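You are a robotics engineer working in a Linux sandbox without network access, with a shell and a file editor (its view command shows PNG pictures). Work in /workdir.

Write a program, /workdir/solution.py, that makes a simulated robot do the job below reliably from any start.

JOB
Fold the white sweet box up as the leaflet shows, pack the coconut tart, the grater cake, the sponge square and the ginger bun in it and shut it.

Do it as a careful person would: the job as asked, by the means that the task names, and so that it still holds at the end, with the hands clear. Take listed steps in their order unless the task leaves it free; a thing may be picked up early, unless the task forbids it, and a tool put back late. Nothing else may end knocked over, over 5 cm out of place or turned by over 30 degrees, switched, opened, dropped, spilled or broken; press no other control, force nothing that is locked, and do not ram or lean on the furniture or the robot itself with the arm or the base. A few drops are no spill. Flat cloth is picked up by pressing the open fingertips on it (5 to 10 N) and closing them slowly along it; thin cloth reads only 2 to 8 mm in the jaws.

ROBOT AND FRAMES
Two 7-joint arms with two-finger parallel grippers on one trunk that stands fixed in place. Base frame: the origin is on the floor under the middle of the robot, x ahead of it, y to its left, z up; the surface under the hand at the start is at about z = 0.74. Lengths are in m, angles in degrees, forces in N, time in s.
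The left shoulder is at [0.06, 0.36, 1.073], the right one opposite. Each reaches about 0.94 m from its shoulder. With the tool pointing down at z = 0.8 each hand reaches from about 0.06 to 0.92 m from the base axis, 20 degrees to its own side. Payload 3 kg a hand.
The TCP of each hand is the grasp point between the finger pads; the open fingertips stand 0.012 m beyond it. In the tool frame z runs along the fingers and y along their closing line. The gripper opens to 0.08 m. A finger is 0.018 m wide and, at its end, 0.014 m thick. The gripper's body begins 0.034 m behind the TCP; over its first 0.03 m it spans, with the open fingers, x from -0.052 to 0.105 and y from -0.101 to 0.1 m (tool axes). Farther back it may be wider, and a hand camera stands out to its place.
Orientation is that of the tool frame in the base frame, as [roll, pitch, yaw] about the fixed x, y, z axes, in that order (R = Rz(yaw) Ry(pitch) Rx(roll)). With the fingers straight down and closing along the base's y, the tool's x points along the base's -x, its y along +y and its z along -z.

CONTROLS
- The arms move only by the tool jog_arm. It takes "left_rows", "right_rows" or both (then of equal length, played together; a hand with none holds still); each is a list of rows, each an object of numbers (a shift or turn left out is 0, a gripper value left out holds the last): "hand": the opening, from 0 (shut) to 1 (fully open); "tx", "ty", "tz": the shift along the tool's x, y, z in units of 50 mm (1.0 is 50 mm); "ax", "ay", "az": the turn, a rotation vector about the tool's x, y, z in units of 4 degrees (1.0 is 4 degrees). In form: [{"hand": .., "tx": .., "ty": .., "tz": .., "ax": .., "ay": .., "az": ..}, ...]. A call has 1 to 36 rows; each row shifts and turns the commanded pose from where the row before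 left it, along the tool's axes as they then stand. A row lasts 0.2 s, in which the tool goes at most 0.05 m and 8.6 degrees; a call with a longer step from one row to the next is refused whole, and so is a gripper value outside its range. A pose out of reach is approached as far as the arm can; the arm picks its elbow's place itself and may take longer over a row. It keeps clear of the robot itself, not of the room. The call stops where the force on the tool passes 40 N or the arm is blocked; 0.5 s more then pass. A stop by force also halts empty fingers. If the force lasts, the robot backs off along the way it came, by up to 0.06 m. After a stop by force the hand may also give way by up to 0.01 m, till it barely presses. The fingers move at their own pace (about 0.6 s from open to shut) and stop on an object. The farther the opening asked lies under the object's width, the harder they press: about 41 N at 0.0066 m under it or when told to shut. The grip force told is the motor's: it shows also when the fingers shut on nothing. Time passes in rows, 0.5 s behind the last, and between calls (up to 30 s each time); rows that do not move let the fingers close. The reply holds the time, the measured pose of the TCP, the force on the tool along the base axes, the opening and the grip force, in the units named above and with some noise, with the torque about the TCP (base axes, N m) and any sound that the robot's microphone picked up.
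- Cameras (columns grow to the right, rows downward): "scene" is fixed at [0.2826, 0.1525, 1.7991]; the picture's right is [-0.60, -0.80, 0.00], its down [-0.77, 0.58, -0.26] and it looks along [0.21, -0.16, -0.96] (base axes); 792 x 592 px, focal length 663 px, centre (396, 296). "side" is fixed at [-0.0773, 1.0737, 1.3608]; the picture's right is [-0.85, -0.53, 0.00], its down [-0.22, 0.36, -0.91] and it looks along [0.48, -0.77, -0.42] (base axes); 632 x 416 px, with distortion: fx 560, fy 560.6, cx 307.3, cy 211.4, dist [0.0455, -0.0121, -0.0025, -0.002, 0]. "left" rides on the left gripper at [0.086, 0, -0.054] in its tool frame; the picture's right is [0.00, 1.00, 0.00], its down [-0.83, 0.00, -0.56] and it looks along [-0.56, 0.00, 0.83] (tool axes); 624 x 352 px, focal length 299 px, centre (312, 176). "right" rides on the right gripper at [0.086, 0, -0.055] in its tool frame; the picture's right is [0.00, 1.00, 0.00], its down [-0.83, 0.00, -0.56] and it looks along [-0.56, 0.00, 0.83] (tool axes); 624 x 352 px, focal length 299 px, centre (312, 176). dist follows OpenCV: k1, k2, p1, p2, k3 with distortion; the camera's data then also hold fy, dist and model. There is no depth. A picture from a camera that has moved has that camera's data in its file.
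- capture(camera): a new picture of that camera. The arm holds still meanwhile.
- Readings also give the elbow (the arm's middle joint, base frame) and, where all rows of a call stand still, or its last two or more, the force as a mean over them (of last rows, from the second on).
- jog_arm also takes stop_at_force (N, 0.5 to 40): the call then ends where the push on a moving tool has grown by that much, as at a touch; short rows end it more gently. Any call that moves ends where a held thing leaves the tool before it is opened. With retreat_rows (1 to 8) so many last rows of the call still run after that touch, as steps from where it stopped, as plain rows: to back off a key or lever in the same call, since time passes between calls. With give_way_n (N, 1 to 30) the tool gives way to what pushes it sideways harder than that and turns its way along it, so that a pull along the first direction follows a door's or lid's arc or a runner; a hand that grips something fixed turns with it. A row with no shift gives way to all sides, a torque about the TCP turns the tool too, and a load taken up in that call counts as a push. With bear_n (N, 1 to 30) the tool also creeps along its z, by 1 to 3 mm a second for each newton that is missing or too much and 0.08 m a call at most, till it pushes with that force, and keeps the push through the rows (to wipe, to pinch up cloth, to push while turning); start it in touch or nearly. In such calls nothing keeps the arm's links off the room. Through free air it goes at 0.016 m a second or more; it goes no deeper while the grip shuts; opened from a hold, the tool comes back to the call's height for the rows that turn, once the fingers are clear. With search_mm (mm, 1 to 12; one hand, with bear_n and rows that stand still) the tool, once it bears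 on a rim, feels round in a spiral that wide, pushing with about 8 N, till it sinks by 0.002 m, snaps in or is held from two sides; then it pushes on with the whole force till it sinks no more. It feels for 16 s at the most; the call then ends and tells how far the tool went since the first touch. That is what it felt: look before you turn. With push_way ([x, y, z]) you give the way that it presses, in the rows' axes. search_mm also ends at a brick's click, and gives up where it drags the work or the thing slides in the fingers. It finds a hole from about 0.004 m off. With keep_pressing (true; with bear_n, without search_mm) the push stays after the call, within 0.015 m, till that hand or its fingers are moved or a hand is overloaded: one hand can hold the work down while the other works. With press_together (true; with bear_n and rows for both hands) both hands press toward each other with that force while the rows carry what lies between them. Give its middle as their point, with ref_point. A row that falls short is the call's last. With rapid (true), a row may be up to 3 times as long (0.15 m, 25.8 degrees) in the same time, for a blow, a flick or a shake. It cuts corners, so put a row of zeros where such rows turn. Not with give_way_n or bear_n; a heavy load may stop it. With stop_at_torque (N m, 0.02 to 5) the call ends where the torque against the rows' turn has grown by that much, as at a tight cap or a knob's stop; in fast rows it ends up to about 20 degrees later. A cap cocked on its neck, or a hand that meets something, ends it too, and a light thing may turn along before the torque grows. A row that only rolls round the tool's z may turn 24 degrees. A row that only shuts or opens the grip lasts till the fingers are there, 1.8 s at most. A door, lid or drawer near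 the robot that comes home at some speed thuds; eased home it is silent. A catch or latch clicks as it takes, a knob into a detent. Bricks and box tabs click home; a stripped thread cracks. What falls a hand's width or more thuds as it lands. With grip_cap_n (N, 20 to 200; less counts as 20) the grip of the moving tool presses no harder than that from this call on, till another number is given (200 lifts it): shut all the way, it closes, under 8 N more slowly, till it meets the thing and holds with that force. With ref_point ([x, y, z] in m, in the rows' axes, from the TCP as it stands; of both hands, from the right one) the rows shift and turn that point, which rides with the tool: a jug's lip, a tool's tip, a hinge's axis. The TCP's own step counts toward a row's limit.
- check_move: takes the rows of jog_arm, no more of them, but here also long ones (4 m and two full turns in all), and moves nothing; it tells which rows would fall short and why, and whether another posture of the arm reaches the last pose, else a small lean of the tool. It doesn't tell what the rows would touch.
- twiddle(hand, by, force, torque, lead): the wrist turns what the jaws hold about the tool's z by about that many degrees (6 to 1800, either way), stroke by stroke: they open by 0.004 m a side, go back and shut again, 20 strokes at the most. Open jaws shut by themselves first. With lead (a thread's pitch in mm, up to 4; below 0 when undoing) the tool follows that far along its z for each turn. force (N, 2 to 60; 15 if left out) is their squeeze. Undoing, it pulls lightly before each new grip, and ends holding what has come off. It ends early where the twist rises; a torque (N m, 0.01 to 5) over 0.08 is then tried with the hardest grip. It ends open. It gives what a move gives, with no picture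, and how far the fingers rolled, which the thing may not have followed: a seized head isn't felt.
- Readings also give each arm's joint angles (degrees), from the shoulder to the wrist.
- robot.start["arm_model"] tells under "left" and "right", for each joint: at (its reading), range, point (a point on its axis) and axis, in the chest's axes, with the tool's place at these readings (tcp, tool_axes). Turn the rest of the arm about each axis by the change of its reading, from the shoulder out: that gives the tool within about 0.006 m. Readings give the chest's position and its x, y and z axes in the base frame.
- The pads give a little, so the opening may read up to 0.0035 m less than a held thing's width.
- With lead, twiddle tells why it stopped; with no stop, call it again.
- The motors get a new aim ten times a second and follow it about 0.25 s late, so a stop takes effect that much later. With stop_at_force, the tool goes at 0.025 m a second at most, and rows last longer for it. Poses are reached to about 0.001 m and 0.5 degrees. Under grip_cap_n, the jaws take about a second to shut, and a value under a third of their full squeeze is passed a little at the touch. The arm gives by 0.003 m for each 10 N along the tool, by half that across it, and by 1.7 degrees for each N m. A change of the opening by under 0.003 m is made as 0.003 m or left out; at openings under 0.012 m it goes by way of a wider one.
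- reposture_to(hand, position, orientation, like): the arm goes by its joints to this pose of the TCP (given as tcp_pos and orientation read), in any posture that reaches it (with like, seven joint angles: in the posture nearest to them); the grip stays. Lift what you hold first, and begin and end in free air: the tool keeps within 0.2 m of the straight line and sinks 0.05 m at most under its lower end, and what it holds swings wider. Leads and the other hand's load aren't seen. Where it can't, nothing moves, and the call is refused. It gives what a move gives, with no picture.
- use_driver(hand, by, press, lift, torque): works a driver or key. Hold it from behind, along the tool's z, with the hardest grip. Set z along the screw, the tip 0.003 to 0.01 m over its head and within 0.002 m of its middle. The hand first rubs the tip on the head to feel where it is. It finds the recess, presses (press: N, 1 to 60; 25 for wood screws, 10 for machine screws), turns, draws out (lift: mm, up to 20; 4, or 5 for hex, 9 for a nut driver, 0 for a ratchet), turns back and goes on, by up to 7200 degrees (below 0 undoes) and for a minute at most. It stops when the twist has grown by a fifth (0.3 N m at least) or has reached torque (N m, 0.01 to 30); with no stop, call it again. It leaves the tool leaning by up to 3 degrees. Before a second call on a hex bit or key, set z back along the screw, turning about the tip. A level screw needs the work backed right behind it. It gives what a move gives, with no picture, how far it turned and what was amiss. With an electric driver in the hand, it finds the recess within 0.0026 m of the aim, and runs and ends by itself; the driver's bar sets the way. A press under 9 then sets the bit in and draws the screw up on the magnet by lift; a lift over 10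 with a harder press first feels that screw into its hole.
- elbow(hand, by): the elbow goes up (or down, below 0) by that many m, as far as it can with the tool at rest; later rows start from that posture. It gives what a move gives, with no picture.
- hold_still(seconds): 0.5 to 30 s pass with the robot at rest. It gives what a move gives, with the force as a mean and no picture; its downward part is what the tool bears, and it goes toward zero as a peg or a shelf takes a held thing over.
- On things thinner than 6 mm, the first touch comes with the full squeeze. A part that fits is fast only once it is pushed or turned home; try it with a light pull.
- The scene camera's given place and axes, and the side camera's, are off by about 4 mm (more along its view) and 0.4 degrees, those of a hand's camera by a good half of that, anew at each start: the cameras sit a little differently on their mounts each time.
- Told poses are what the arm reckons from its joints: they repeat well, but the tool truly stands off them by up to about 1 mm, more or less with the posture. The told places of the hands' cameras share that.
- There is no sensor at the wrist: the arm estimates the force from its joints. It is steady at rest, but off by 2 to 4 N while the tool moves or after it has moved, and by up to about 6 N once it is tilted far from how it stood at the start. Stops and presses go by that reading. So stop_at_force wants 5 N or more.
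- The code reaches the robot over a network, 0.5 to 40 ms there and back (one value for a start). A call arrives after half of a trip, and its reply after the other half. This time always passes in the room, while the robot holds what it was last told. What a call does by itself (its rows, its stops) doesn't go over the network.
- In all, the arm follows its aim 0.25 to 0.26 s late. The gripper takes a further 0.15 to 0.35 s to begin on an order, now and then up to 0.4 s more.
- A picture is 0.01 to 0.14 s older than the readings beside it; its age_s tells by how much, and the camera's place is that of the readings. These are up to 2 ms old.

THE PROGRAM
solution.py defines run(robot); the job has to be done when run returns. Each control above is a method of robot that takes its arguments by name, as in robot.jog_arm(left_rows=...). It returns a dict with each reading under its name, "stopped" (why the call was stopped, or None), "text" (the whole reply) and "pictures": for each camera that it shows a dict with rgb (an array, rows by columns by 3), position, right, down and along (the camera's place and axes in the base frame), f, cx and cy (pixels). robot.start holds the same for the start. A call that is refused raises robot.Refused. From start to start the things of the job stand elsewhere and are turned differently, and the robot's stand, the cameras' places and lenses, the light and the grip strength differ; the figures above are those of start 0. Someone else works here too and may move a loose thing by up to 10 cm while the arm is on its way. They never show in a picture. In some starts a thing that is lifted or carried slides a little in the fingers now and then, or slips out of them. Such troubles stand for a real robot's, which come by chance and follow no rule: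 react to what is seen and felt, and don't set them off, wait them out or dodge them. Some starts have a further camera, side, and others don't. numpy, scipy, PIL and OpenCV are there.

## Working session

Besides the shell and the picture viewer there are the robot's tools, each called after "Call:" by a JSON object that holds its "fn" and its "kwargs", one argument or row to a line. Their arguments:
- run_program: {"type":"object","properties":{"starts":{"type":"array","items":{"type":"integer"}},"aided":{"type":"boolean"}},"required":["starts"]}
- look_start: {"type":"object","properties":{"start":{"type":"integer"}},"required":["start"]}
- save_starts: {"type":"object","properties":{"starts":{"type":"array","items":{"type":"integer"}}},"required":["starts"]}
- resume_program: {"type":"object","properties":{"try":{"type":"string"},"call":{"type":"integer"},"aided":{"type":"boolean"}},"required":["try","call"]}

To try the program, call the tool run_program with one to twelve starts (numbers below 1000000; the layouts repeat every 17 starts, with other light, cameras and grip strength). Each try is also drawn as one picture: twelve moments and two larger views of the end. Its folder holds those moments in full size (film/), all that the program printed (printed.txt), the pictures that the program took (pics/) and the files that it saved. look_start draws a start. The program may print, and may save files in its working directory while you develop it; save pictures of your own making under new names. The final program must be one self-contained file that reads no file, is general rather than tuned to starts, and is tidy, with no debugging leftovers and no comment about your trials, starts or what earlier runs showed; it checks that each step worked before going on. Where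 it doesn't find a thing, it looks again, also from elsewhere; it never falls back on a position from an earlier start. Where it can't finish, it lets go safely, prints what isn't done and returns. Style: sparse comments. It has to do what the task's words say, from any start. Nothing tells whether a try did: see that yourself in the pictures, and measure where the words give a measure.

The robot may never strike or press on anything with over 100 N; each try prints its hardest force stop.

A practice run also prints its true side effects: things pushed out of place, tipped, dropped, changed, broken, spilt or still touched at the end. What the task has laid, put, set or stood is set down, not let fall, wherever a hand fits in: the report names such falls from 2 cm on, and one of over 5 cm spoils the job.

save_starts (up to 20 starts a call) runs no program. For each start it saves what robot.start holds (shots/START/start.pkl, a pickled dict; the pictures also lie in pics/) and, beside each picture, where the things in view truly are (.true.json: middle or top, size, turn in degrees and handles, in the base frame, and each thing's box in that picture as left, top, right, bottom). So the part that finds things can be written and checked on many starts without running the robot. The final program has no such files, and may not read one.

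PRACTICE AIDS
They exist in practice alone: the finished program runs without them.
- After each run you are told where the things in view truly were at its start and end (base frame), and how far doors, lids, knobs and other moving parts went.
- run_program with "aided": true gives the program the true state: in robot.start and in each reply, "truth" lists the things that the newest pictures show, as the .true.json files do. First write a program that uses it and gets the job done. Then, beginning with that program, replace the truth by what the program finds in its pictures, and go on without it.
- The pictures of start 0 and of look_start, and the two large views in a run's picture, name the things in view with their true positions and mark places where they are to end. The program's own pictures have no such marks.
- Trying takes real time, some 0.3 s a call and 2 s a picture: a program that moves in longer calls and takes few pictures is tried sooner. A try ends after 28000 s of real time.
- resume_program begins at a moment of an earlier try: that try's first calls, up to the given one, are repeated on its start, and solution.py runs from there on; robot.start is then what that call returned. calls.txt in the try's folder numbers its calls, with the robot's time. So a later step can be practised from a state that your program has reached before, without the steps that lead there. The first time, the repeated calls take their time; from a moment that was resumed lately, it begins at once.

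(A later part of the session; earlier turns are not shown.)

```bash
cd /workdir; sed -n 1,480p src/d_steps.py
```

```text
# ---------------------------------------------------------------- poses on the box
# A "ways" function gives the variants of one hand's job: for each key, the poses that it has to pass.

def gaze(point, yaw, distance, lean=0.0):
    """The pose from which the hand's camera looks at a point, facing yaw."""
    return at(point, LENS + distance * V(-0.56, 0, 0.83), tool(yaw, lean))


def foot(u, v, z, R, width=0):
    """The pose with the lowest corner of the fingertips at height z and their middle over (u, v)."""
    drop = 9 * abs(R[2, 0]) + (width / 2 + 14) * abs(R[2, 1])
    return at((u, v, z + drop), (0, 0, 12), R)


def raised(pose, z=84):
    return V(*pose[0][:2], z), pose[1]


def from_above(*poses, height=70):
    return [moved(poses[0], dz=height), *poses]


def hold_ways(places, yaws, leans, width=70, z=3):
    """Ways to press the card down with the fingertips."""
    return {(u, v, yaw, lean, roll): from_above(foot(u, v, z, tool(yaw, lean, roll), width))
            for u, v in places for yaw in yaws for lean, roll in leans}


class Crease:
    """A crease on the table at (u, v), whose panel lies toward yaw when flat; roll turns the hand round."""

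    def __init__(self, u, v, yaw, length, roll=0):
        self.point, self.axes, self.length, self.roll = V(u, v, 1.5), Rz(yaw), length, roll

    def pose(self, out, up, lean, across=0.0, depth=12.0):
        """The jaws close across the crease; (out, up) is where the point (across, depth) of the tool goes."""
        lean = Ry(lean)
        p = V(out, 0, up) - lean @ V(across, 0, -depth)
        return self.point + self.axes @ p, self.axes @ lean @ tool(-90, 0, self.roll)

    def pad(self, a, squeeze):
        """The outer pad of the open jaws pressing on the panel's edge."""
        return self.pose(self.length * cosd(a) + 1.5 * sind(a) - squeeze, self.length * sind(a) - 2.5, 3, 30)

    def bite(self, a, lean, depth):
        """The panel's edge between the jaws, which need not lie along it."""
        slant = abs(90 - lean - a)
        r = self.length - (depth + 3 * sind(slant)) / cosd(slant) / 2
        return self.pose(r * cosd(a), r * sind(a), lean, 0, 12 - depth / 2)

    def pinch(self, a, depth=11):
        return moved(self.bite(a, 90 - a, depth), dz=2)

    def lay(self, a, lean, push, width, r):
        """The outer fingertip on the back of a panel that is bent far over."""
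        return self.pose(r * cosd(a) + 1.5 * sind(a), r * sind(a) - 1.5 * cosd(a) - push, lean, width / 2)


ROLLS = (0, 180)


def side(s, roll, v=0):
    return Crease(81.5 * s, v, 90 - 90 * s, 48.5, roll)


def front_end(roll):
    return Crease(0, -135.5, -90, 52.5, roll)


def front_wall(roll, v, z, across=0.0):
    return Crease(0, 0, -90, 0, roll).pose(-v, z - 1.5, 0, across)


def flap(roll):
    return Crease(0, 298, 90, 40, roll)


def wing(s, roll):
    return Crease(77 * s, 235, 90 - 90 * s, 41, roll)


def stroke_ways():
    return {r: from_above(c.pad(0, -6), c.pad(0, 7), c.pad(50, 2)) for r in ROLLS for c in [side(1, r, 25)]}


def flip_ways(s):
    return {(r, top): from_above(c.bite(22, 22, 11), c.pinch(70), c.pinch(top))
            for top in (122, 110) for r in ROLLS for c in [side(s, r)]}


def tilted(crease, a):
    """The far side is held upright and lifted, so that the base turns up about the near side's crease."""
    return moved(crease.pinch(90), 163 * (cosd(a) - 1), 0, 163 * sind(a))


def tilt_ways(a=70):
    return {r: from_above(c.pinch(a), c.pinch(90), tilted(c, 46)) for r in ROLLS for c in [side(1, r, 22)]}


def overfold_path(s, yaw, start):
    """The shut fingers push a side far over."""
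    way = [(V(s * (95.5 + 39 * cosd(a) + 1.5 * sind(a)), 10, 13.5 + 39 * sind(a) - 1.5 * cosd(a)), tool(yaw))
           for a in span(start, 166, 10)]
    return from_above(moved(way[0], 32 * s, 0, -6), *way)


def overfold_ways(s, start=65):
    return {yaw: overfold_path(s, yaw, start) for yaw in (90, -90)}


EAR_TOP = {1: 158, -1: 108}


def ear_pose(s, e, roll, a, upright=86, lift=0):
    """The jaws, from above, on the ear at side s and end e."""
    name = f'{SIDES[s]} {ENDS[e]} ear'
    grasp = astride(s * (109 + e + lift), e * (129.5 + 4 * e), 90 - 90 * s, roll)
    return riding(name, {SIDES[s] + ' side': upright, name: a}, grasp)


def ear_ways(s, e, a=-5, upright=86):
    return {r: [ear_pose(s, e, r, a, upright, 60)] + [ear_pose(s, e, r, b, upright) for b in (a, 75, EAR_TOP[e])]
            for r in (90, -90)}


def end_pose(roll, front, top):
    """The jaws on the end of the front wall's strip."""
    return moved(riding('inner', {'front': front, 'top': top}, astride(0, -177, -90, roll + 90)), dz=1)


def front_ways():
    return {r: from_above(c.pad(0, -5), c.pad(0, 7), c.bite(25, 22, 11), end_pose(r, 0, 68), end_pose(r, 78, 32))
            for r in ROLLS for c in [front_end(r)]}


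# front wall's angle, bend of the strip beyond it, and how far along that strip the finger is
ROLL_OVER = [(38, 32, 45), (50, 60, 45), (62, 80, 45), (74, 95, 44), (82, 108, 30), (86, 130, 30), (88, 155, 29)]


def roll_pose(roll, front, bend, along):
    """The inner finger pushes the strip over the top, then hooks it down."""
    top = min(bend - 14, 90)
    _, v, z = spot_on('inner', {'front': front, 'top': top, 'inner': bend - top}, 0, -135.5 - along, 0)
    return front_wall(roll, v - 14 * (front + bend < 180), z, -26)


def roll_ways(front=38, bend=32):
    return {r: from_above(moved(roll_pose(r, front, bend, 45), dv=-16), roll_pose(r, *ROLL_OVER[3]),
                          front_wall(r, -83.5, 14), height=45) for r in ROLLS}


def click_ways():
    return {r: from_above(front_wall(r, -83.5, 47)) for r in ROLLS}


def tipped(pose, a, lift=0.0):
    """The pose when the tray is tipped about its front edge."""
    return moved(about(pose, (0, -88, 0), Rx(a)), dz=lift)


def tray_ways(tip=30):
    """Ways to hold the tray by its front wall."""
    return {(r, lean): from_above(g, tipped(g, tip, tip), g) for lean in (0, 20) for r in ROLLS
            for g in [about(front_wall(r, -83.5, 27.5), (0, -83.5, 40), Ry(-lean))]}


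UPRIGHT = V(86, 4, -14)


def flap_pose(roll, back, lid, bend, tip=0, out=0):
    """The jaws on the flap."""
    return tipped(riding('flap', {'back': back, 'lid': lid, 'flap': bend}, astride(0, 323 + out, 90, roll + 90)), tip, tip)


def flap_ways(back=0, lid=0, bend=0):
    tip = max(0, 30 - back - lid)
    return {r: [flap_pose(r, back, lid, bend, tip, 50), flap_pose(r, back, lid, bend, tip), flap_pose(r, *UPRIGHT),
                c.pinch(70, 15), c.pinch(122, 15), c.pose(-30, 5, 0)] for r in ROLLS for c in [flap(r)]}


def wing_ways(s):
    return {r: [c.pose(35, 130, 0), c.pinch(70, 15), c.pinch(122, 15)] for r in ROLLS for c in [wing(s, r)]}


def behind(total, tip=0):
    """The shut fingers on the outside of the lid, which stands at the angle `total` to the base."""
    R = tool(90, np.interp(total + tip, (35, 55, 90, 130, 180), (55, 45, 30, 22, 8)))
    lid = np.interp(total, (0, 40, 90, 140, 180), (0, 8, 20, 50, 90))
    r = np.interp(total, (0, 90, 140, 180), (130, 148, 140, 135))
    p, P = tipped(riding('lid', {'back': total - lid, 'lid': lid}, (V(0, 135.5 + r, 0), np.eye(3))), tip, tip)
    return at(p - 9 * abs(P[:, 2] @ R[:, 0]) * P[:, 2], (0, 0, 12), R)


def raise_ways(start, tip, top):
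    return {0: [moved(behind(start, tip), dv=75, dz=30), behind(start, tip), behind(start + 25, tip), behind(70), behind(top)]}


def rim_ways():
    return {0: from_above(at((0, -88, 51), (0, 0, 12), tool(-90, 35, 180)))}


def cheek(s, back, lid, u, lean):
    """A corner of the shut fingertips on a wing, at the distance u from the middle."""
    R = tool(90 - 102 * s, lean, 180)
    corner = np.sign(R.T @ V(-s, -0.01, 0)) * V(9, 14, 0) + V(0, 0, 12)
    return at(spot_on('lid', {'back': back, 'lid': lid}, s * u, 263.5, 23.5), corner, R)


LID_PATH = [(62, 28), (75, 36), (82, 46), (86, 58), (88, 72)]


def cheek_ways(s, back=43, lid=17):
    return {lean: from_above(cheek(s, back, lid, 115, lean), cheek(s, back, lid, 77, lean), cheek(s, 80, 40, 77, lean),
                             cheek(s, 88, 72, 77, lean), height=40) for lean in (22, 15)}


def lid_press(lid, yaw):
    return at(spot_on('lid', {'back': 90, 'lid': lid}, 0, 270.5, 0), (0, 0, 12), tool(yaw))


def press_ways(lid=67):
    return {yaw: from_above(lid_press(lid, yaw), lid_press(90, yaw), height=55) for yaw in (0, 180, 90, -90)}


# stage: (the hand that holds, its ways, the ways of each job of the other hand)
PAIRS = {'stroke': ('right', hold_ways([(-45, -45)], (225, 250, 200), [(25, 180), (35, 180)]), stroke_ways()),
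         'tilt': ('right', hold_ways([(-104, -45)], (225, 200), [(25, 180)], 0), tilt_ways()),
         'back': ('right', hold_ways([(0, -174)], [-90], [(10, 0), (5, 180)]),
                  *[ways for s in SIDES for ways in (overfold_ways(s), ear_ways(s, 1))]),
         'front': ('left', hold_ways([(0, 126)], [90], [(18, 180), (25, 0)]),
                   ear_ways(1, -1), ear_ways(-1, -1), front_ways(), roll_ways()),
         'lid': ('right', tray_ways(), flap_ways(), wing_ways(1), wing_ways(-1), raise_ways(-22, 30, 100)),
         'bend': ('right', rim_ways(), raise_ways(20, 0, 135)),
         'shut': ('right', cheek_ways(-1), cheek_ways(1))}
SINGLES = {'far flip': flip_ways(1), 'near flip': flip_ways(-1)}


# ---------------------------------------------------------------- handling the card

class Hands(Eyes):
    """Moves that several steps share."""

    def peek(self, hands, point, yaws, distance=330, leans=(0, 20, -12)):
        """Bring a hand's camera to bear on a point of the work frame."""
        ways = {(yaw, lean): [gaze(point, yaw, distance, lean)] for yaw in yaws for lean in leans}
        return self.start(self.choose(ways, hands))

    def arrive(self, plan, loose=()):
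        """Go to the plan's first pose and look again from there."""
        hand = self.start(plan, busy=self.holder is not None)
        if self.look(hand, self.holder or 'scene', loose=loose) > 20:
            raise Trouble('the box has been moved')
        return hand

    def begin(self, ways, loose=()):
        """Choose a way for a job of the free hand, or of either, and go there; gives the hand and the way's key."""
        plan = self.choose(ways, [OTHER[self.holder]], True) if self.holder else self.choose(ways)
        return self.arrive(plan, loose), plan.key

    def pair(self, stage):
        return self.choose_pair(*PAIRS[stage], together=stage == 'shut')

    def hold_down(self, stage, width=70, depth=8):
        plan = self.pair(stage)[0]
        hand = self.arrive(plan)
        self.grip(hand, width)
        self.go(hand, moved(plan.poses[-1], dz=6))
        self.holder = hand
        self.go(hand, moved(plan.poses[-1], dz=-depth), step=3)
        self.st('hold', hand)  #D
        if self.lag(hand)[2] < depth / 3:
            raise Trouble('the fingers do not bear on the card')

    def seize(self, hand, pose, thickness=2, opening=32, back=35):
        """Come in along the fingers and shut them on the card."""
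        self.go(hand, (pose[0] - back * pose[1][:, 2], pose[1]), width=opening)
        self.wait(0.5)
        self.go(hand, pose, step=15)
        self.grip(hand, 0)
        self.st('seize', hand)  #D
        self.feel(hand, thickness)

    def feel(self, hand, thickness=2, slant=2.5):
        if not thickness - 1.2 < self.width(hand) < thickness + slant:
            raise Trouble('the card is not in the jaws')

    def let_go(self, hand, height=70):
        """Free the hand from the card and lift it."""
        if 1 < self.width(hand) < 20:
            self.grip(hand, self.width(hand) + 20)
        p, R = self.pose(hand)
        p = p - 22 * R[:, 2]
        self.go(hand, (p, R), step=6)
        self.go(hand, (p + V(0, 0, height - 20), R))
        self.holder = None if hand == self.holder else self.holder

    def withdraw(self):
        """Let go of everything and put both arms aside."""
        hands = sorted(HANDS, key=lambda hand: hand == self.holder)
        for hand in hands:
            if self.pose(hand)[0][2] < 230:
                self.let_go(hand)
        self.holder = None
        self.park_both()

    def check(self, name, low, high, *cameras, loose=()):
        """Look at a crease that has been worked; it has to rest between two angles."""
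        self.look(*cameras, loose=(name, *loose))
        if not low < self.angles[name] < high:
            raise Trouble(f'the {name} rests at {self.angles[name]:.0f} degrees')

    def stroke(self, hand, crease, top):
        """Press a pad against a flat panel's edge and take it up; True if the edge stayed on the pad."""
        self.grip(hand, 60)
        self.go(hand, moved(crease.pad(0, -5), dz=5))
        self.go(hand, crease.pad(0, -5), crease.pad(0, 7), step=3)
        self.st('squeeze', hand)  #D
        self.go(hand, *[crease.pad(a, np.interp(a, (25, 45), (7, 5))) for a in span(0, top, 4)], step=5)
        self.wait(1.5)
        self.st('stroke', hand)  #D
        held = self.last[hand + '_grip_force'] > 1.5
        self.go(hand, crease.pad(top, 1), crease.pad(top * 0.7, -1), crease.pad(top * 0.4, -7), step=6)
        self.shift(hand, dz=50)
        return held

    def flip(self, hand, crease, a):
        """Shut the jaws on a slightly raised panel and lift, so that it turns up between them."""
        lean = min(22, a) if a < 45 else max(90 - a, -20)
        depth = min(11, (crease.length * sind(a) - 1.5 - 14 * sind(lean)) / cosd(lean))
        self.grip(hand, 34)
        self.go(hand, moved(crease.bite(a, lean, depth), dz=8))
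        self.go(hand, crease.bite(a, lean, depth), step=3)
        self.grip(hand, 0)
        self.st('shut', hand)  #D
        self.go(hand, *[moved(crease.bite(b, lean, depth), dz=1) for b in span(a - 1, 90 - lean, 10)], step=6)
        self.wait(0.5)
        self.st('flip', hand)  #D
        self.feel(hand, slant=8)
        return 90 - lean, depth

    def swing(self, hand, crease, a, b, depth=11):
        self.go(hand, *[crease.pinch(c, depth) for c in span(a - 0.1, b, 5)], step=8, turn=5)

    def bend(self, hand, crease, a, top, depth=11):
        """Bend a held panel over, let the crease take a set and ease the panel back; gives its likely angle."""
        self.swing(hand, crease, a, top, depth)
        self.wait(4)
        self.st('bent', hand)  #D
        self.feel(hand, slant=8)
        self.swing(hand, crease, top, 0.6 * top, depth)
        self.let_go(hand)
        return 0.59 * top - 3

    # ------------------------------------------------------------ finding room on the table

    def clearance(self, spot, overhang=15):
        """How far the box would be there from other things, and from hanging too far over the table's edge."""
        P = np.vstack([(C + np.roll(C, 1, 0) * t) / (1 + t) for C in corners(self.angles).values() for t in (0, 0.5, 2)])
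        P = V(*spot[:2], self.table) + P @ Rz(spot[2]).T
        others = self.blocks(but=('tray', 'lid', *self.packed))
        x, low, high = self.top
        return min(block_gap(P, others).min(), overhang + min(P[:, 0].min() - x, P[:, 1].min() - low, high - P[:, 1].max()))

    def room(self, spot, stages):
        """The least room that the arms would have for some stages with the box there; failing ones go to the front."""
        here, self.spot = self.spot, V(*spot)
        try:
            least = np.inf
            for stage in list(stages):
                least = min(least, (self.pair(stage)[0] if stage in PAIRS else self.choose(SINGLES[stage])).room)
            return least
        except Trouble:
            stages.insert(0, stages.pop(stages.index(stage)))
            return 0
        finally:
            self.spot = here

    def slide_path(self, spot):
        """Spots on a way to another that keeps off other things, or None."""
        least = min(self.clearance(self.spot), 12) - 3
        for via in ((self.spot + spot) / 2, V(*spot[:2], self.spot[2]), V(*self.spot[:2], spot[2]),
                    V(self.spot[0], spot[1], self.spot[2]), V(spot[0], *self.spot[1:])):
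            way = [a + (b - a) * t for a, b in ((self.spot, via), (via, spot)) for t in (0.25, 0.5, 0.75, 1)]
            if min(map(self.clearance, way)) > least:
                return way
        return None

    def along(self, pose, spot):
        """Where a pose ends up when it goes with the box to another spot."""
        return self.local((V(*spot[:2], self.table) + Rz(spot[2]) @ pose[0], Rz(spot[2]) @ pose[1]))

    def make_room(self, best, *stages):
        """Move the box, if need be, to where the arms can do the first of the stages, and if possible all."""
        def fine(spot, stages, margin):
            return self.clearance(spot) > margin - 8 and self.room(spot, stages) > margin

        if fine(self.spot, [stages[0]], 10):
            return
        spots = V(*best) + grid(np.arange(-160, 101, 32), np.arange(-105, 211, 35), np.arange(-36, 37, 12))
        spots = spots[np.argsort([np.linalg.norm((s - best) * (1, 1, 3)) + 0.2 * np.linalg.norm((s - self.spot) * (1, 1, 3))
                                  for s in spots])]
        spots = [spot for spot in spots if self.clearance(spot) > 12][:90]
        for wanted, margin, count in ((list(stages), 15, 20), ([stages[0]], 15, 45), ([stages[0]], 3, 90)):
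            if margin < 10 and fine(self.spot, wanted, margin):
                return
            for spot in spots[:count]:
                if fine(spot, wanted, margin) and self.carry(spot):
                    return
        if self.room(self.spot, [stages[0]]) <= 0:
            raise Trouble('there is no room to go on')

    def carry(self, spot):
        """Slide the box to a spot by its far side, or by its front wall once that is made; False if there is no way."""
        way = self.slide_path(spot)
        walled, a = self.angles['front'] > 80, self.angles['far side']
        if walled:
            handles = {key: (poses[1], tipped(poses[1], 3, 3)) for key, poses in tray_ways().items()}
        else:
            handles = {r: (side(1, r, 40).pinch(a, 14), moved(side(1, r, 40).pinch(a, 14), dz=1.5)) for r in ROLLS}
        try:
            plan = way and self.choose({key: from_above(g) + [self.along(up, s) for s in way[1::2]]
                                        for key, (g, up) in handles.items()})
        except Trouble:
            return False
        if not plan:
            return False
        log(self.n, 'carry', self.spot, spot)  #D
        hand, (g, up) = self.arrive(plan), handles[plan.key]
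        self.seize(hand, g, 9 if walled else 2)
        self.go(hand, up, *[self.along(up, s) for s in way], self.along(g, spot), step=14, turn=3)
        self.spot = V(*spot)
        self.note_box()
        self.let_go(hand)
        self.look(hand, 'scene')
        return True

    def nudge(self):
        """Push the flat blank by an edge to where its far side can be folded."""
        stages, least = ['far flip', 'stroke'], min(self.clearance(self.spot, 200), 12) - 3
        for reach in (30, 55, 80, 110, 150):
            for yaw, edge in ((0, (130, 65)), (-90, (0, -191)), (180, (-130, 65)), (90, (0, 338))):
                d = Rz(yaw)[:, 0]
                spot = self.spot - reach * self.axes @ d
                if self.clearance(spot, 130) < least or self.room(spot, stages) < 15:
                    continue
                push = {(lean, r): [foot(*(edge + d[:2] * (9 + k)), z, tool(yaw, lean, r), 76)
                                    for k, z in ((10, 70), (10, 5), (10, 0), (-reach, 0))]
                        for lean in (0, -12) for r in ROLLS}
                try:
                    plan = self.choose(push)
                except Trouble:
                    continue
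                log(self.n, 'nudge', yaw, reach)  #D
                hand = self.arrive(plan)
                self.grip(hand, 76)
                self.go(hand, plan.poses[1])
                self.go(hand, plan.poses[2], step=3)
                self.go(hand, plan.poses[3], step=6)
                self.st('nudged', hand)  #D
                self.spot = self.spot - reach * self.axes @ d
                self.go(hand, moved(self.pose(hand), *(5 * d[:2]), 5), moved(self.pose(hand), dz=70))
                return self.look(hand, 'scene')
        raise Trouble('there is no room to lift the side')


# ---------------------------------------------------------------- the job

# where both arms reach best: for the tray's walls, for the lid, and for shutting
TRAY_SPOT, LID_SPOT, SHUT_SPOT = (560, 200, 4), (575, 195, 2), (560, 120, 20)
TRIES = 4


class Job(Hands):
    def __init__(self, robot):
        super().__init__(robot)
        self.done, self.packed, self.worked = set(), set(), ()

    def once(self, step, *args):
```

```bash
cd /workdir; sed -n 481,971p src/d_steps.py
```

```text
        if (step.__name__, *args) not in self.done:
            log(self.n, '==', step.__name__, *args, 't=%.0f' % self.last['t'])  #D
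            step(*args)
            self.done.add((step.__name__, *args))

    def survey(self):
        self.park_both()
        views = [self.view('scene')]
        for hand, y in zip(HANDS, (250, -150)):
            self.start(self.choose({0: [self.local(gaze((560, y, self.table), 0, 500, 18))]}, [hand]))
        views += [self.view(hand) for hand in HANDS]
        self.find_top(views)
        self.find_leaflet(views)
        self.find_board(views)
        self.search_box(self.blind(views), (self.top[0] - 20, 800), (-100, 500), (-75, 75))
        self.note_box()
        close = views[:1]
        for hand, v in zip(HANDS, (140, -140)):
            for yaws in ((-80, -55, -30), (0, 25), (80, 55, 110)):
                with suppress(Trouble):
                    plan = self.choose({(yaw, lean): [gaze((80, v, 0), yaw, d, lean) for d in (330, 150)]
                                        for yaw in yaws for lean in (0, 20, -12)}, [hand])
                    close.append(self.view(self.start(plan)))
                    self.go(hand, plan.poses[1])
                    close.append(self.view(hand))
                    self.go(hand, plan.poses[0])
        if self.fit(self.blind(close)) < 0.7:
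            raise Trouble('the blank was not found')
        self.learn(1)
        self.doubt = dict.fromkeys(CREASES, 0.7)
        self.note_box()
        for name in SWEETS:
            self.find_sweet(views, name)

    def lift_far_side(self):
        if self.room(self.spot, ['far flip', 'stroke']) < 8:
            self.nudge()
        self.hold_down('stroke', depth=9)
        hand, roll = self.begin(stroke_ways())
        for _ in range(4):
            held = self.stroke(hand, side(1, roll, 25), 48)
            self.expect('far side', 22 if held else 4)
            self.look(hand, self.holder, loose=['far side'])
            if self.angles['far side'] > 14:
                return self.let_go(self.holder)
        raise Trouble('the far side slips off the pad')

    def fold_side(self, s):
        name = SIDES[s] + ' side'
        for _ in range(3):
            if self.angles[name] < 12:
                self.lift_far_side() if s > 0 else self.lift_near_side()
            hand, (roll, top) = self.begin(flip_ways(s))
            a, depth = self.flip(hand, side(s, roll), self.angles[name])
            self.expect(name, self.bend(hand, side(s, roll), a, top, depth))
            self.look(hand, 'scene', loose=[name])
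            if self.angles[name] > 52:
                return
        raise Trouble(f'the {name} does not stay up')

    def lift_near_side(self):
        self.make_room(TRAY_SPOT, 'tilt', 'near flip', 'back', 'front', 'lid')
        self.hold_down('tilt', 0)
        a = self.angles['far side']
        hand, roll = self.begin(tilt_ways(a))
        crease = side(1, roll, 22)
        self.seize(hand, crease.pinch(a))
        self.swing(hand, crease, a, 90)
        self.go(hand, *[tilted(crease, t) for t in span(0, 48, 8)], step=10)
        self.wait(3)
        self.st('tilt', *HANDS)  #D
        self.go(hand, *[tilted(crease, t) for t in span(48, 24, 8)], step=15)
        holder = self.holder
        self.shift(holder, dz=30, step=6)
        self.shift(holder, -30, -60, 50)
        self.holder = None
        self.go(hand, tilted(crease, 12), tilted(crease, 2), step=15)
        self.go(hand, tilted(crease, 0), step=3)
        self.swing(hand, crease, 90, a + 3)
        self.let_go(hand)
        self.expect('near side', 20)
        self.check('near side', 12, 45, *CAMERAS)
        self.make_room(TRAY_SPOT, 'near flip', 'back', 'front', 'lid')

    def fold_back_corners(self):
        self.make_room(TRAY_SPOT, 'back', 'front', 'lid')
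        self.hold_down('back', depth=7)
        for s in SIDES:
            self.once(self.overfold_side, s)
        for s in SIDES:
            self.once(self.fold_ear, s, 1)
        self.let_go(self.holder)

    def overfold_side(self, s):
        name = SIDES[s] + ' side'
        ways = overfold_ways(s, min(self.angles[name] + 8, 80))
        hand, yaw = self.begin(ways)
        way = ways[yaw]
        self.grip(hand, 0)
        self.go(hand, way[1], step=25)
        self.go(hand, *way[2:], step=10)
        self.wait(4)
        self.st('over', hand)  #D
        back = overfold_path(s, yaw, 78)[-2:1:-1]
        self.go(hand, *back, moved(back[-1], 8 * s), step=15)
        self.shift(hand, dz=60)
        self.expect(name, 88)
        ears = [f'{SIDES[s]} {end} ear' for end in ENDS.values()]
        for ear in ears:
            self.expect(ear, -10, 6)
        self.check(name, 76, 100, hand, self.holder)

    def fold_ear(self, s, e):
        name, top = f'{SIDES[s]} {ENDS[e]} ear', EAR_TOP[e]
        a, upright = self.angles[name], min(self.angles[SIDES[s] + ' side'], 86)
        hand, roll = self.begin(ear_ways(s, e, a, upright))

        def turn(a, b):
            self.go(hand, *[ear_pose(s, e, roll, c, upright) for c in span(a, b, 8)], turn=8.3)

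        self.seize(hand, ear_pose(s, e, roll, a, upright), opening=36)
        turn(a - 5, top)
        self.wait(3)
        self.st('ear', hand)  #D
        self.feel(hand)
        turn(top, 0.59 * top)
        self.let_go(hand, 60)
        self.expect(name, 0.59 * top - 3)
        self.check(name, 0.59 * top - 18, 0.59 * top + 15, hand, self.holder)

    def fold_front(self):
        self.make_room(TRAY_SPOT, 'front', 'lid')
        self.hold_down('front', depth=7)
        for s in SIDES:
            self.once(self.fold_ear, s, -1)
        self.once(self.raise_front)
        self.roll_front()

    def raise_front(self):
        hand, roll = self.begin(front_ways())
        crease = front_end(roll)
        for _ in range(4):
            if self.angles['top'] + self.angles['inner'] > 16:
                break
            held = self.stroke(hand, crease, 60)
            self.expect('top', 21 if held else 4)
            self.expect('inner', 3 if held else 0, 1)
            self.look(hand, self.holder, loose=['top'])
        else:
            raise Trouble('the front strip slips off the pad')
        self.flip(hand, crease, self.angles['top'] + self.angles['inner'])
        self.go(hand, *[end_pose(roll, 78 * t, 68 - 36 * t) for t in span(0, 1, 0.085)], step=8, turn=5)
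        self.wait(3)
        self.st('front up', hand)  #D
        self.feel(hand)
        self.go(hand, *[end_pose(roll, front, 32) for front in span(78, 46, 8)], step=10)
        self.let_go(hand, 50)
        for name, a in (('front', 38), ('top', 26), ('inner', 6), ('far side', 84), ('near side', 84),
                        ('far front ear', 63), ('near front ear', 63)):
            self.expect(name, a, 4)
        self.check('front', 25, 70, hand, self.holder, loose=['top'])

    def ease(self, hand, pose):
        """Push the strip to a pose; where it catches on the ears, let them slip back and push again."""
        for _ in range(4):
            self.go(hand, pose, step=6)
            self.st('roll', hand)  #D
            if self.lag(hand)[2] < 7.5:
                return
            self.shift(hand, 0, -8, 12, step=6)
            self.st('eased', hand)  #D
        raise Trouble('the strip catches on the ears')

    def roll_front(self):
        front, bend = self.angles['front'], self.angles['top'] + self.angles['inner']
        ways = roll_ways(front, bend)
        hand, roll = self.begin(ways)
        self.grip(hand, 52)
        self.go(hand, ways[roll][1], step=20)
        for stage in ROLL_OVER:
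            if sum(stage[:2]) > front + bend:
                self.ease(hand, roll_pose(roll, *stage))
        for v, width in ((-87, 40), (-82, 30), (-80, 22)):
            self.go(hand, front_wall(roll, v, 31), width=width, step=6)
            self.st('hooked', hand)  #D
        self.let_go(self.holder)
        self.go(hand, front_wall(roll, -81, 14), step=4)
        self.go(hand, front_wall(roll, -83.5, 14), width=0)
        self.wait(2)
        self.st('pinched', hand)  #D
        self.feel(hand, 9)
        self.let_go(hand, 90)
        for name, a in (('front', 90), ('top', 80), ('inner', 100), ('far side', 89), ('near side', 89),
                        ('far front ear', 90), ('near front ear', 90)):
            self.expect(name, a, 1)
        self.look(hand, 'scene')

    def click_tabs(self):
        hand, roll = self.begin(click_ways())
        self.grip(hand, 0)
        for u, z in ((0, 47), (40, 46), (-40, 46), (0, 45)):
            self.go(hand, moved(front_wall(roll, -83.5, 60), u))
            self.go(hand, moved(front_wall(roll, -83.5, z), u), step=2)
            self.wait(1)
            self.st('top', hand)  #D
            self.shift(hand, dz=14, step=6)
            if self.clicks >= 2:
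                return self.shift(hand, dz=55)
        raise Trouble('the tabs do not click')

    def fold_lid_parts(self):
        self.make_room(LID_SPOT, 'lid', 'bend')
        plan = self.pair('lid')[0]
        hand, self.grasp = self.arrive(plan), plan.poses[1]
        self.seize(hand, self.grasp, 9, 34)
        self.holder = hand
        self.once(self.fold_flap)
        for s in SIDES:
            self.once(self.fold_wing, s)
        self.raise_lid(100)
        self.let_go(hand)

    def tip(self, a, b):
        self.go(self.holder, *[tipped(self.grasp, t, t if max(a, b) > 15 else 1) for t in span(a - 0.1, b, 5)], turn=4)

    def fold_flap(self):
        """Stand the back wall up by the flap; lay it down again to bend the flap over."""
        back, lid, bend = (self.angles[name] for name in ('back', 'lid', 'flap'))
        tip = max(0, 30 - back - lid)
        hand, roll = self.begin(flap_ways(back, lid, bend))
        crease = flap(roll)
        self.tip(0, tip)
        back -= tip / 10
        self.seize(hand, flap_pose(roll, back, lid, bend, tip), opening=76, back=50)
        steps, start = span(0, 1, 0.05), V(back, lid, bend)
        self.move({self.holder: [tipped(self.grasp, tip * (1 - t), tip * (1 - t)) for t in steps],
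                   hand: [flap_pose(roll, *(start + (UPRIGHT - start) * t), tip * (1 - t)) for t in steps]}, step=20)
        self.wait(1)
        self.st('back up', *HANDS)  #D
        self.feel(hand)
        self.go(hand, *[flap_pose(roll, *(UPRIGHT * (1 - t) + V(0, 0, 70 * t))) for t in steps[:-1]], step=20)
        self.go(hand, crease.pinch(70, 15), step=6)
        self.swing(hand, crease, 70, 122, 15)
        self.st('122', *HANDS)  #D
        self.feel(hand)
        self.shift(hand, dz=-4, step=3)
        self.go(hand, crease.lay(124, -32, 3, 8, 25), width=8, step=3)
        self.go(hand, crease.lay(132, -31, 4, 8, 28), crease.lay(142, -26, 5, 8, 29), step=3)
        self.go(hand, crease.lay(150, -12, 5, 16, 29), *[crease.lay(a, 0, 4, 16, 29) for a in span(150, 170, 6)],
                width=16, step=4)
        self.wait(4)
        self.st('flat', hand)  #D
        self.go(hand, *[crease.lay(a, 0, 0, 16, 29) for a in span(170, 135, 12)], step=6)
        self.shift(hand, dz=100, step=15)
        for name, a in (('flap', 100), ('back', 4), ('lid', 0)):
            self.expect(name, a, 4)
        self.check('flap', 88, 125, hand, 'scene')

    def fold_wing(self, s):
        """With the tray tipped the wing is off the table; the jaws close on it as the tray comes down."""
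        name = SIDES[s] + ' wing'
        hand, roll = self.begin(wing_ways(s))
        crease = wing(s, roll)
        pinch = crease.pinch(70, 15)
        self.grip(hand, 50)
        self.tip(0, 12)
        self.go(hand, moved(pinch, 16 * s, 0, 70), moved(pinch, 16 * s), step=15)
        self.go(hand, moved(pinch, 8 * s), step=4)
        self.go(hand, moved(pinch, 4 * s), width=28, step=3)
        self.st('half', hand)  #D
        self.move({self.holder: [self.grasp], hand: [pinch]}, step=6, turn=4, widths={hand: 0})
        self.wait(0.5)
        self.st('down', *HANDS)  #D
        self.feel(hand)
        self.expect(name, self.bend(hand, crease, 70, 122, 15))
        self.check(name, 58, 100, hand, 'scene')

    def raise_lid(self, top):
        """Push the lid up from behind, let its creases take a set and ease it back."""
        total = self.angles['back'] + self.angles['lid']
        tip = 30 if total < 22 else 0
        start = total - 22 if tip else total - 12
        ways = raise_ways(start, tip, top)
        hand, _ = self.begin(ways)
        self.grip(hand, 0)
        if tip:
            self.tip(0, tip)
        self.go(hand, behind(start, tip), step=20)
        self.go(hand, *[behind(a, tip) for a in span(start, total + 8, 5)], step=15)
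        if tip:
            self.move({self.holder: [tipped(self.grasp, t, t) for t in span(tip, 0, 4)],
                       hand: [behind(total + 45 - t * 37 / tip, t) for t in span(tip, 0, 4)]}, step=15)
        self.go(hand, *[behind(a) for a in span(total + 8 + 37 * bool(tip), top, 6)], step=15)
        self.wait(4)
        self.st('raised', *HANDS)  #D
        rest = 0.75 * top - 38
        self.go(hand, *[behind(a) for a in span(top, rest - 10, 6)], step=15)
        self.shift(hand, dv=75, dz=30)
        self.expect('back', 0.75 * rest, 6)
        self.expect('lid', 0.25 * rest, 6)
        self.check('back', 15, 90, 'scene', hand, self.holder, loose=['lid'])

    def bend_lid(self):
        self.make_room(SHUT_SPOT, 'bend', 'shut')
        plan = self.pair('bend')[0]
        hand = self.arrive(plan)
        self.grip(hand, 40)
        self.go(hand, moved(plan.poses[1], dz=6))
        self.holder = hand
        self.go(hand, moved(plan.poses[1], dz=-4), step=3)
        self.st('rim', hand)  #D
        self.raise_lid(135)
        self.let_go(hand)
        self.make_room(SHUT_SPOT, 'shut')

    def pack_ways(self, name):
        """Ways to take a sweet from where it stands to its place in the box."""
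        point, turn = self.sweets[name]
        point, (u, v) = self.local((point, np.eye(3)))[0], SWEETS[name][2]
        ways = {}
        for lean in (0, 20):
            for grasp in turn - self.spot[2] + np.arange(0, 360, 90):
                for place in (45, 225) if u * v > 0 else (135, -45):
                    if v < 0 or sind(place) > 0:
                        g, d = foot(*point[:2], point[2] + 8 - lean / 7, tool(grasp, lean)), (V(u, v, 23), tool(place))
                        ways[round(grasp), lean, place] = [raised(g, 110), g, raised(g), raised(d), d]
        return ways

    def locate(self, name):
        """Find a sweet, from ever more places."""
        self.things.pop(name, None)
        views = self.views('scene', *HANDS)
        if self.find_sweet(views, name):
            return
        self.park_both()
        views = self.views('scene')
        for hand, y in (('right', -200), ('left', 200)):
            if self.find_sweet(views, name):
                return
            self.start(self.choose({0: [self.local(gaze((600, y, self.table), 0, 450, 18))]}, [hand]))
            views = self.views(hand)
        if not self.find_sweet(views, name):
            raise Trouble(f'the {name} was not found')

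    def pack(self, name):
        if name not in self.sweets:
            self.locate(name)
        near = ('board', *SWEETS)
        for _ in range(4):
            plan, was = self.choose(self.pack_ways(name), near=near), self.sweets.pop(name)
            hand = self.start(plan)
            self.grip(hand, 68)
            if not self.find_sweet(self.views(hand), name, was[0]):
                self.locate(name)
            log(self.n, 'sweet', self.sweet_error(name))  #D
            if self.in_box(self.sweets[name][0]):
                return self.packed.add(name)
            if np.linalg.norm(self.sweets[name][0] - was[0]) < 12:
                break
        else:
            raise Trouble(f'the {name} does not stay put')
        ways = self.pack_ways(name)
        above, grasp, lifted, over, place = min(ways.values(), key=lambda way: sum(
            np.abs(way[k][1] - plan.poses[k][1]).sum() for k in (1, 4)))
        self.go(hand, above, grasp, step=18)
        del self.sweets[name]
        home, self.laden = self.world(grasp), hand
        try:
            self.take(hand, name)
            self.go(hand, lifted, step=15)
            self.keep(hand, name)
            self.go(hand, over, step=30)
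            self.look(hand, 'scene')
            self.keep(hand, name)
            self.go(hand, over, moved(place, dz=8), step=18)
            self.go(hand, moved(place, dz=0.5), step=3)
            self.st('placed', hand)  #D
        except Trouble:
            if self.squeeze(hand) > 0.8:
                home = self.local(home)
                self.go(hand, raised(self.pose(hand)), raised(home), home, step=15)
            raise
        finally:
            self.laden = None
            self.grip(hand, self.width(hand) + 14)
            self.go(hand, raised(self.pose(hand), 110), step=20)
        if not (self.find_sweet(self.views(hand), name, self.world(place)[0]) and self.in_box(self.sweets[name][0])):
            raise Trouble(f'the {name} is not in the box')
        log(self.n, 'sweet', self.sweet_error(name))  #D
        self.packed.add(name)

    def squeeze(self, hand):
        """The grip's force, as a mean of some readings."""
        return np.mean([self.call('hold_still', seconds=0.5)[hand + '_grip_force'] for _ in range(3)])

    def take(self, hand, name):
        """Close the jaws bit by bit till they hold the sweet too lightly to dent it."""
        for width in SWEETS[name][1]:
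            self.grip(hand, width)
            self.wait(0.7)
            force = self.squeeze(hand)
            log(self.n, 'take', width, self.width(hand), force)  #D
            if force > 1.6 and width < 50:
                break
        self.keep(hand, name)

    def keep(self, hand, name):
        force = self.squeeze(hand)
        log(self.n, 'keep', self.width(hand), force)  #D
        if force < 0.8:
            raise Trouble(f'the {name} is not between the jaws')

    def fold_lid_in(self):
        """Both hands press the wings in and take the lid down till the wings are inside the walls."""
        self.make_room(SHUT_SPOT, 'shut')
        self.park_both()
        self.peek(HANDS, (0, 130, 70), (20, -20, 50), 380)
        self.look(*CAMERAS, loose=['back', 'lid'])
        back, lid = self.angles['back'], self.angles['lid']
        plans = self.choose_pair('right', cheek_ways(-1, back, lid), cheek_ways(1, back, lid), together=True)
        self.start(plans[0])
        self.start(plans[1], True)
        if self.look(*CAMERAS) > 20:
            raise Trouble('the box has been moved')

        def both(stages, **options):
            self.move({plan.hand: [cheek(s, *stage, plan.key) for stage in stages] for s, plan in zip((-1, 1), plans)}, **options)

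        back, lid = self.angles['back'], self.angles['lid']
        both([(back, lid, 115)], widths=dict.fromkeys(HANDS, 0), step=15)
        both([(back, lid, 96)], step=10)
        both([(back, lid, 77.5)], step=3)
        self.st('squeezed', *HANDS)  #D
        for stage in LID_PATH:
            if sum(stage) > back + lid + 8:
                both([(*stage, 77.5)], step=8)
                self.st('path', *HANDS)  #D
        both([(*LID_PATH[-1], 100)], step=8)
        self.move({hand: [moved(self.pose(hand), dz=70)] for hand in HANDS})
        for name, a in (('back', 90), ('lid', 67), ('far wing', 90), ('near wing', 90)):
            self.expect(name, a)
        self.check('lid', 52, 95, *CAMERAS, loose=['back'])

    def shut_lid(self):
        lid = min(self.angles['lid'], 85)
        hand, yaw = self.begin(press_ways(lid))
        self.grip(hand, 0)
        self.go(hand, moved(lid_press(lid, yaw), dz=12), step=20)
        self.go(hand, *[lid_press(a, yaw) for a in span(lid - 4, 91.5, 4)], step=3)
        self.wait(4)
        self.st('pressed', hand)  #D
        self.shift(hand, dz=80)
        self.expect('lid', 90)
        self.expect('flap', 92)
        self.check('lid', 87, 95, self.peek(HANDS, (0, -30, 40), (20, 40, 0, -20, 160), 240, (-25, -15)), 'scene')

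    def steps(self):
        return [(self.survey,), (self.fold_side, 1), (self.fold_side, -1), (self.fold_back_corners,), (self.fold_front,),
                (self.click_tabs,), (self.fold_lid_parts,), (self.bend_lid,), *[(self.pack, name) for name in SWEETS],
                (self.fold_lid_in,), (self.shut_lid,)]

    def recover(self):
        """Let go, and find out how things stand now."""
        self.withdraw()
        if self.top:
            views = self.views('scene')
            for hand, yaws in zip(HANDS, ((-40, -70), (50, 20))):
                with suppress(Trouble):
                    views += self.views(self.peek([hand], (0, 40, 20), yaws, 400))
            self.look(views=views, loose=self.worked)

    def attempt(self, step, *args):
        for tries in range(TRIES):
            try:
                if tries:
                    self.recover()
                self.once(step, *args)
                return True
            except Trouble as trouble:
                print(f'{step.__name__}: {trouble}')
                log(self.n, 'TROUBLE', trouble)  #D
                self.st('halt', *HANDS)  #D
        return False

    def work(self):
        steps = self.steps()
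        while steps and self.attempt(*steps[0]):
            steps.pop(0)
        with suppress(Trouble):
            self.withdraw()
        print('Not done: ' + ', '.join(' '.join([step.__name__, *map(str, args)]) for step, *args in steps) if steps else 'Done.')
```

```bash
cd /workdir; cat src/dbg.py src/t_all.py src/e_run.py; cat lg.sh sum.sh
```

```text
import pickle,time,copy
np.set_printoptions(suppress=True, precision=1, linewidth=200)
LOG=open('log.txt','w')
def log(*a): print(*a,file=LOG,flush=True)
SHORT={'right side':'RS','left side':'LS','right back ear':'RB','left back ear':'LB','right front ear':'RF','left front ear':'LF','front wall':'FW','wall top':'WT','inner wall':'IW','back wall':'BW','lid':'LID','lid flap':'FL','right lid wing':'RW','left lid wing':'LW'}
MINE={'far side':'RS','near side':'LS','far back ear':'RB','near back ear':'LB','far front ear':'RF','near front ear':'LF','front':'FW','top':'WT','inner':'IW','back':'BW','lid':'LID','flap':'FL','far wing':'RW','near wing':'LW'}
KEEP=('spot','angles','doubt','fix','trust','things','top','sweets','table','done','packed','holder','clicks','grasp')
CHEAT=False; PEEK=()
class Debug:
    truth={}; seen=set(); n=0; pics=0
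    def note(s,rep):
        if rep.get('truth'):
            s.seen=set()
            for t in rep['truth']: s.truth[t['name']]=t; s.seen.add(t['name'])
    def call(s,name,**kw):
        try: rep=super().call(name,**kw)
        except Trouble as t: s.n+=1; log(s.n,'REFUSED',t); raise
        s.n+=1; s.note(rep)
        extra=[l for l in rep['text'].split('\n') if l.strip() and not l.startswith(('t:','left_','right_','chest','stopped','left joints','right joints','picture','stops so far'))]
        if name=='capture': extra=[]; s.rep=rep; s.pics+=1
        if extra or rep['stopped']: log(s.n,name,'TEXT',extra,'STOP',rep['stopped'])
        if name=='reposture_to':
            d=np.abs(s.joints(kw['hand'])-kw['like']).max()
            if d>8: log(s.n,'repost',kw['hand'],s.joints(kw['hand']),V(*kw['like']))
        return rep
    def state(s): return copy.deepcopy({k:getattr(s,k) for k in KEEP if hasattr(s,k)})
    def view(s,camera):
        v=super().view(camera); v.n=s.n
        pic=dict(s.rep['pictures'][camera]); pic['rgb']=cv2.imencode('.png',pic['rgb'])[1]
        pickle.dump(({k:x for k,x in s.last.items() if k not in ('pictures','text','truth')},camera,pic),open(f'v{s.n}.pkl','wb'))
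        return v
    def true_angles(s): return {m:s.truth[k]['now'] for m,c in MINE.items() for k in ['white sweet box '+{v:k for k,v in SHORT.items()}[c]] if k in s.seen}
    def true_frame(s):
        B=s.truth['white sweet box']; x,y=np.array(B['centre'][:2])*1000; yaw=B['yaw']; ys=[]
        for a,b_,off in (('left side','right side',0),('front wall','back wall',-90)):
            a,b_='white sweet box '+a,'white sweet box '+b_
            if a in s.seen and b_ in s.seen:
                d=np.array(s.truth[b_]['pivot'])-s.truth[a]['pivot']; ys.append(np.degrees(np.arctan2(d[1],d[0]))+off)
        return V(x,y,np.mean([yaw]+[q for q in ys if abs(q-yaw)<1]))
    def fit(s,views,*a,**k):
        s.used=views; s.share=super().fit(views,*a,**k); return s.share
    def errs(s,loose=()):
        T=s.true_angles()
        e='' if 'white sweet box' not in s.seen else s.spot-s.true_frame()
        return f"sh{s.share:.2f} {s.spot.round()} err{e} "+' '.join(f"{MINE[c]}={a:.0f}"+(f"({T[c]:.0f})" if c in T else '')+(f"~{s.spread[c]:.1f}" if c in loose else '') for c,a in s.angles.items() if c in loose or abs(a-T.get(c,a))>4)
    def look(s,*hands,loose=(),views=None):
        st=s.state(); t=time.process_time(); views=views or s.views(*hands)
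        pickle.dump((st,[v.n for v in views],loose,s.true_angles(),s.true_frame() if 'white sweet box' in s.seen else None),open(f'look{s.n}.pkl','wb'))
        try: d=super().look(*hands,loose=loose,views=views)
        except Trouble:
            log(s.n,'LOOK FAILED',s.errs(loose)); d=0
            if not CHEAT: raise
        log(s.n,'look',''.join(v.camera[0] for v in views),'d%.0f'%d,s.errs(loose),'%.1fs'%(time.process_time()-t))
        if CHEAT:
            for k,a in s.true_angles().items():
                if abs(a-s.angles[k])>9: log('  CHEAT',k); s.angles[k]=a
            if 'white sweet box' in s.seen and np.abs((s.spot-s.true_frame())*(1,1,2)).max()>4: log('  CHEAT spot'); s.spot=s.true_frame(); d=0
        return d
    def st(s,tag,*hs):
        if tag in PEEK: s.cap('scene')
        B=s.truth.get('white sweet box')
        bx='' if B is None else f"box{s.axes.T@(np.array(B['centre'])*1000-s.origin)} {B['yaw']-s.spot[2]:.0f} t{B['tilt']}"
        log(s.n,tag,*[f"{h[0]}{s.local(s.true(h,s.measured(h)))[0].round()} e{s.lag(h)} w{s.width(h):.1f}/{s.last[h+'_grip_force']:.0f}" for h in hs],' '.join(f"{SHORT[k[16:]]}{'' if k in s.seen else '?'}={t['now']:.0f}" for k,t in s.truth.items() if 'now' in t and abs(t['now'])>1.4),bx)
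    def hold_down(s,*a,**k):
        if not s.holder: super().hold_down(*a,**k)
    def cap(s,c): return s.call('capture',camera=c)['pictures'][c]
    def start(s,plan,busy=False):
        log(s.n,'plan',plan.hand[0],plan.key,'room %.0f'%plan.room)
        return super().start(plan,busy)
    def sweet_error(s,name):
        p,y=s.sweets[name]; T=s.truth.get(name)
        return (name,s.local((p,np.eye(3)))[0])+((p[:2]-1000*V(*T['centre'][:2]),round((y-T['yaw']+45)%90-45),T['centre'][2],T.get('tilt')) if name in s.seen else ())
    def once(s,step,*args):
        pickle.dump((s.state(),s.aim,{k:x for k,x in s.last.items() if k not in ('pictures','text','truth')}),open(f'state{s.n}.pkl','wb')); super().once(step,*args)
    def make_room(s,*a):
        if s.holder: return
        t=time.process_time(); super().make_room(*a); log(s.n,'make_room',a[1],'%.1fs'%(time.process_time()-t))
class Bot(Debug,Job): pass
TRIES=1
RESUME=None
def run(robot):
    b=Bot(robot); b.note(robot.start)
    if RESUME:
        import base64
        n,blob=RESUME; st,aim,*_=pickle.loads(base64.b64decode(blob)); b.n=n
        for k,v in st.items(): setattr(b,k,v)
        if b.holder:
            h=b.holder; p,R=b.aim[h]; b.aim[h]=aim[h]
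        prep(b)
    if TRIES==1: b.withdraw=lambda: None
    b.work()
    log('END t=%.0f pics %d'%(b.last['t'],b.pics))
def prep(b): pass


def run(robot):
    Job(robot).work()
#!/bin/sh
cd /workdir; d=$(ls -d runs/* | tail -1); echo $d; cut -c1-${1:-220} $d/log.txt; grep -A12 Traceback $d/printed.txt | tail -12; date +%T
#!/bin/sh
# sum.sh NNN: short account of a run's starts
cd /workdir; for d in runs/$1_*; do echo "## $d: $(grep -c . $d/log.txt) lines; $(tail -1 $d/log.txt | cut -c1-60)"; grep -E "TROUBLE|FAILED|REFUSED|CHEAT|nudge |carry |STOP [^N]" $d/log.txt | grep -v "left the tool" | cut -c1-${2:-170}; grep -A30 Traceback $d/printed.txt | tail -4; done; date +%T
```

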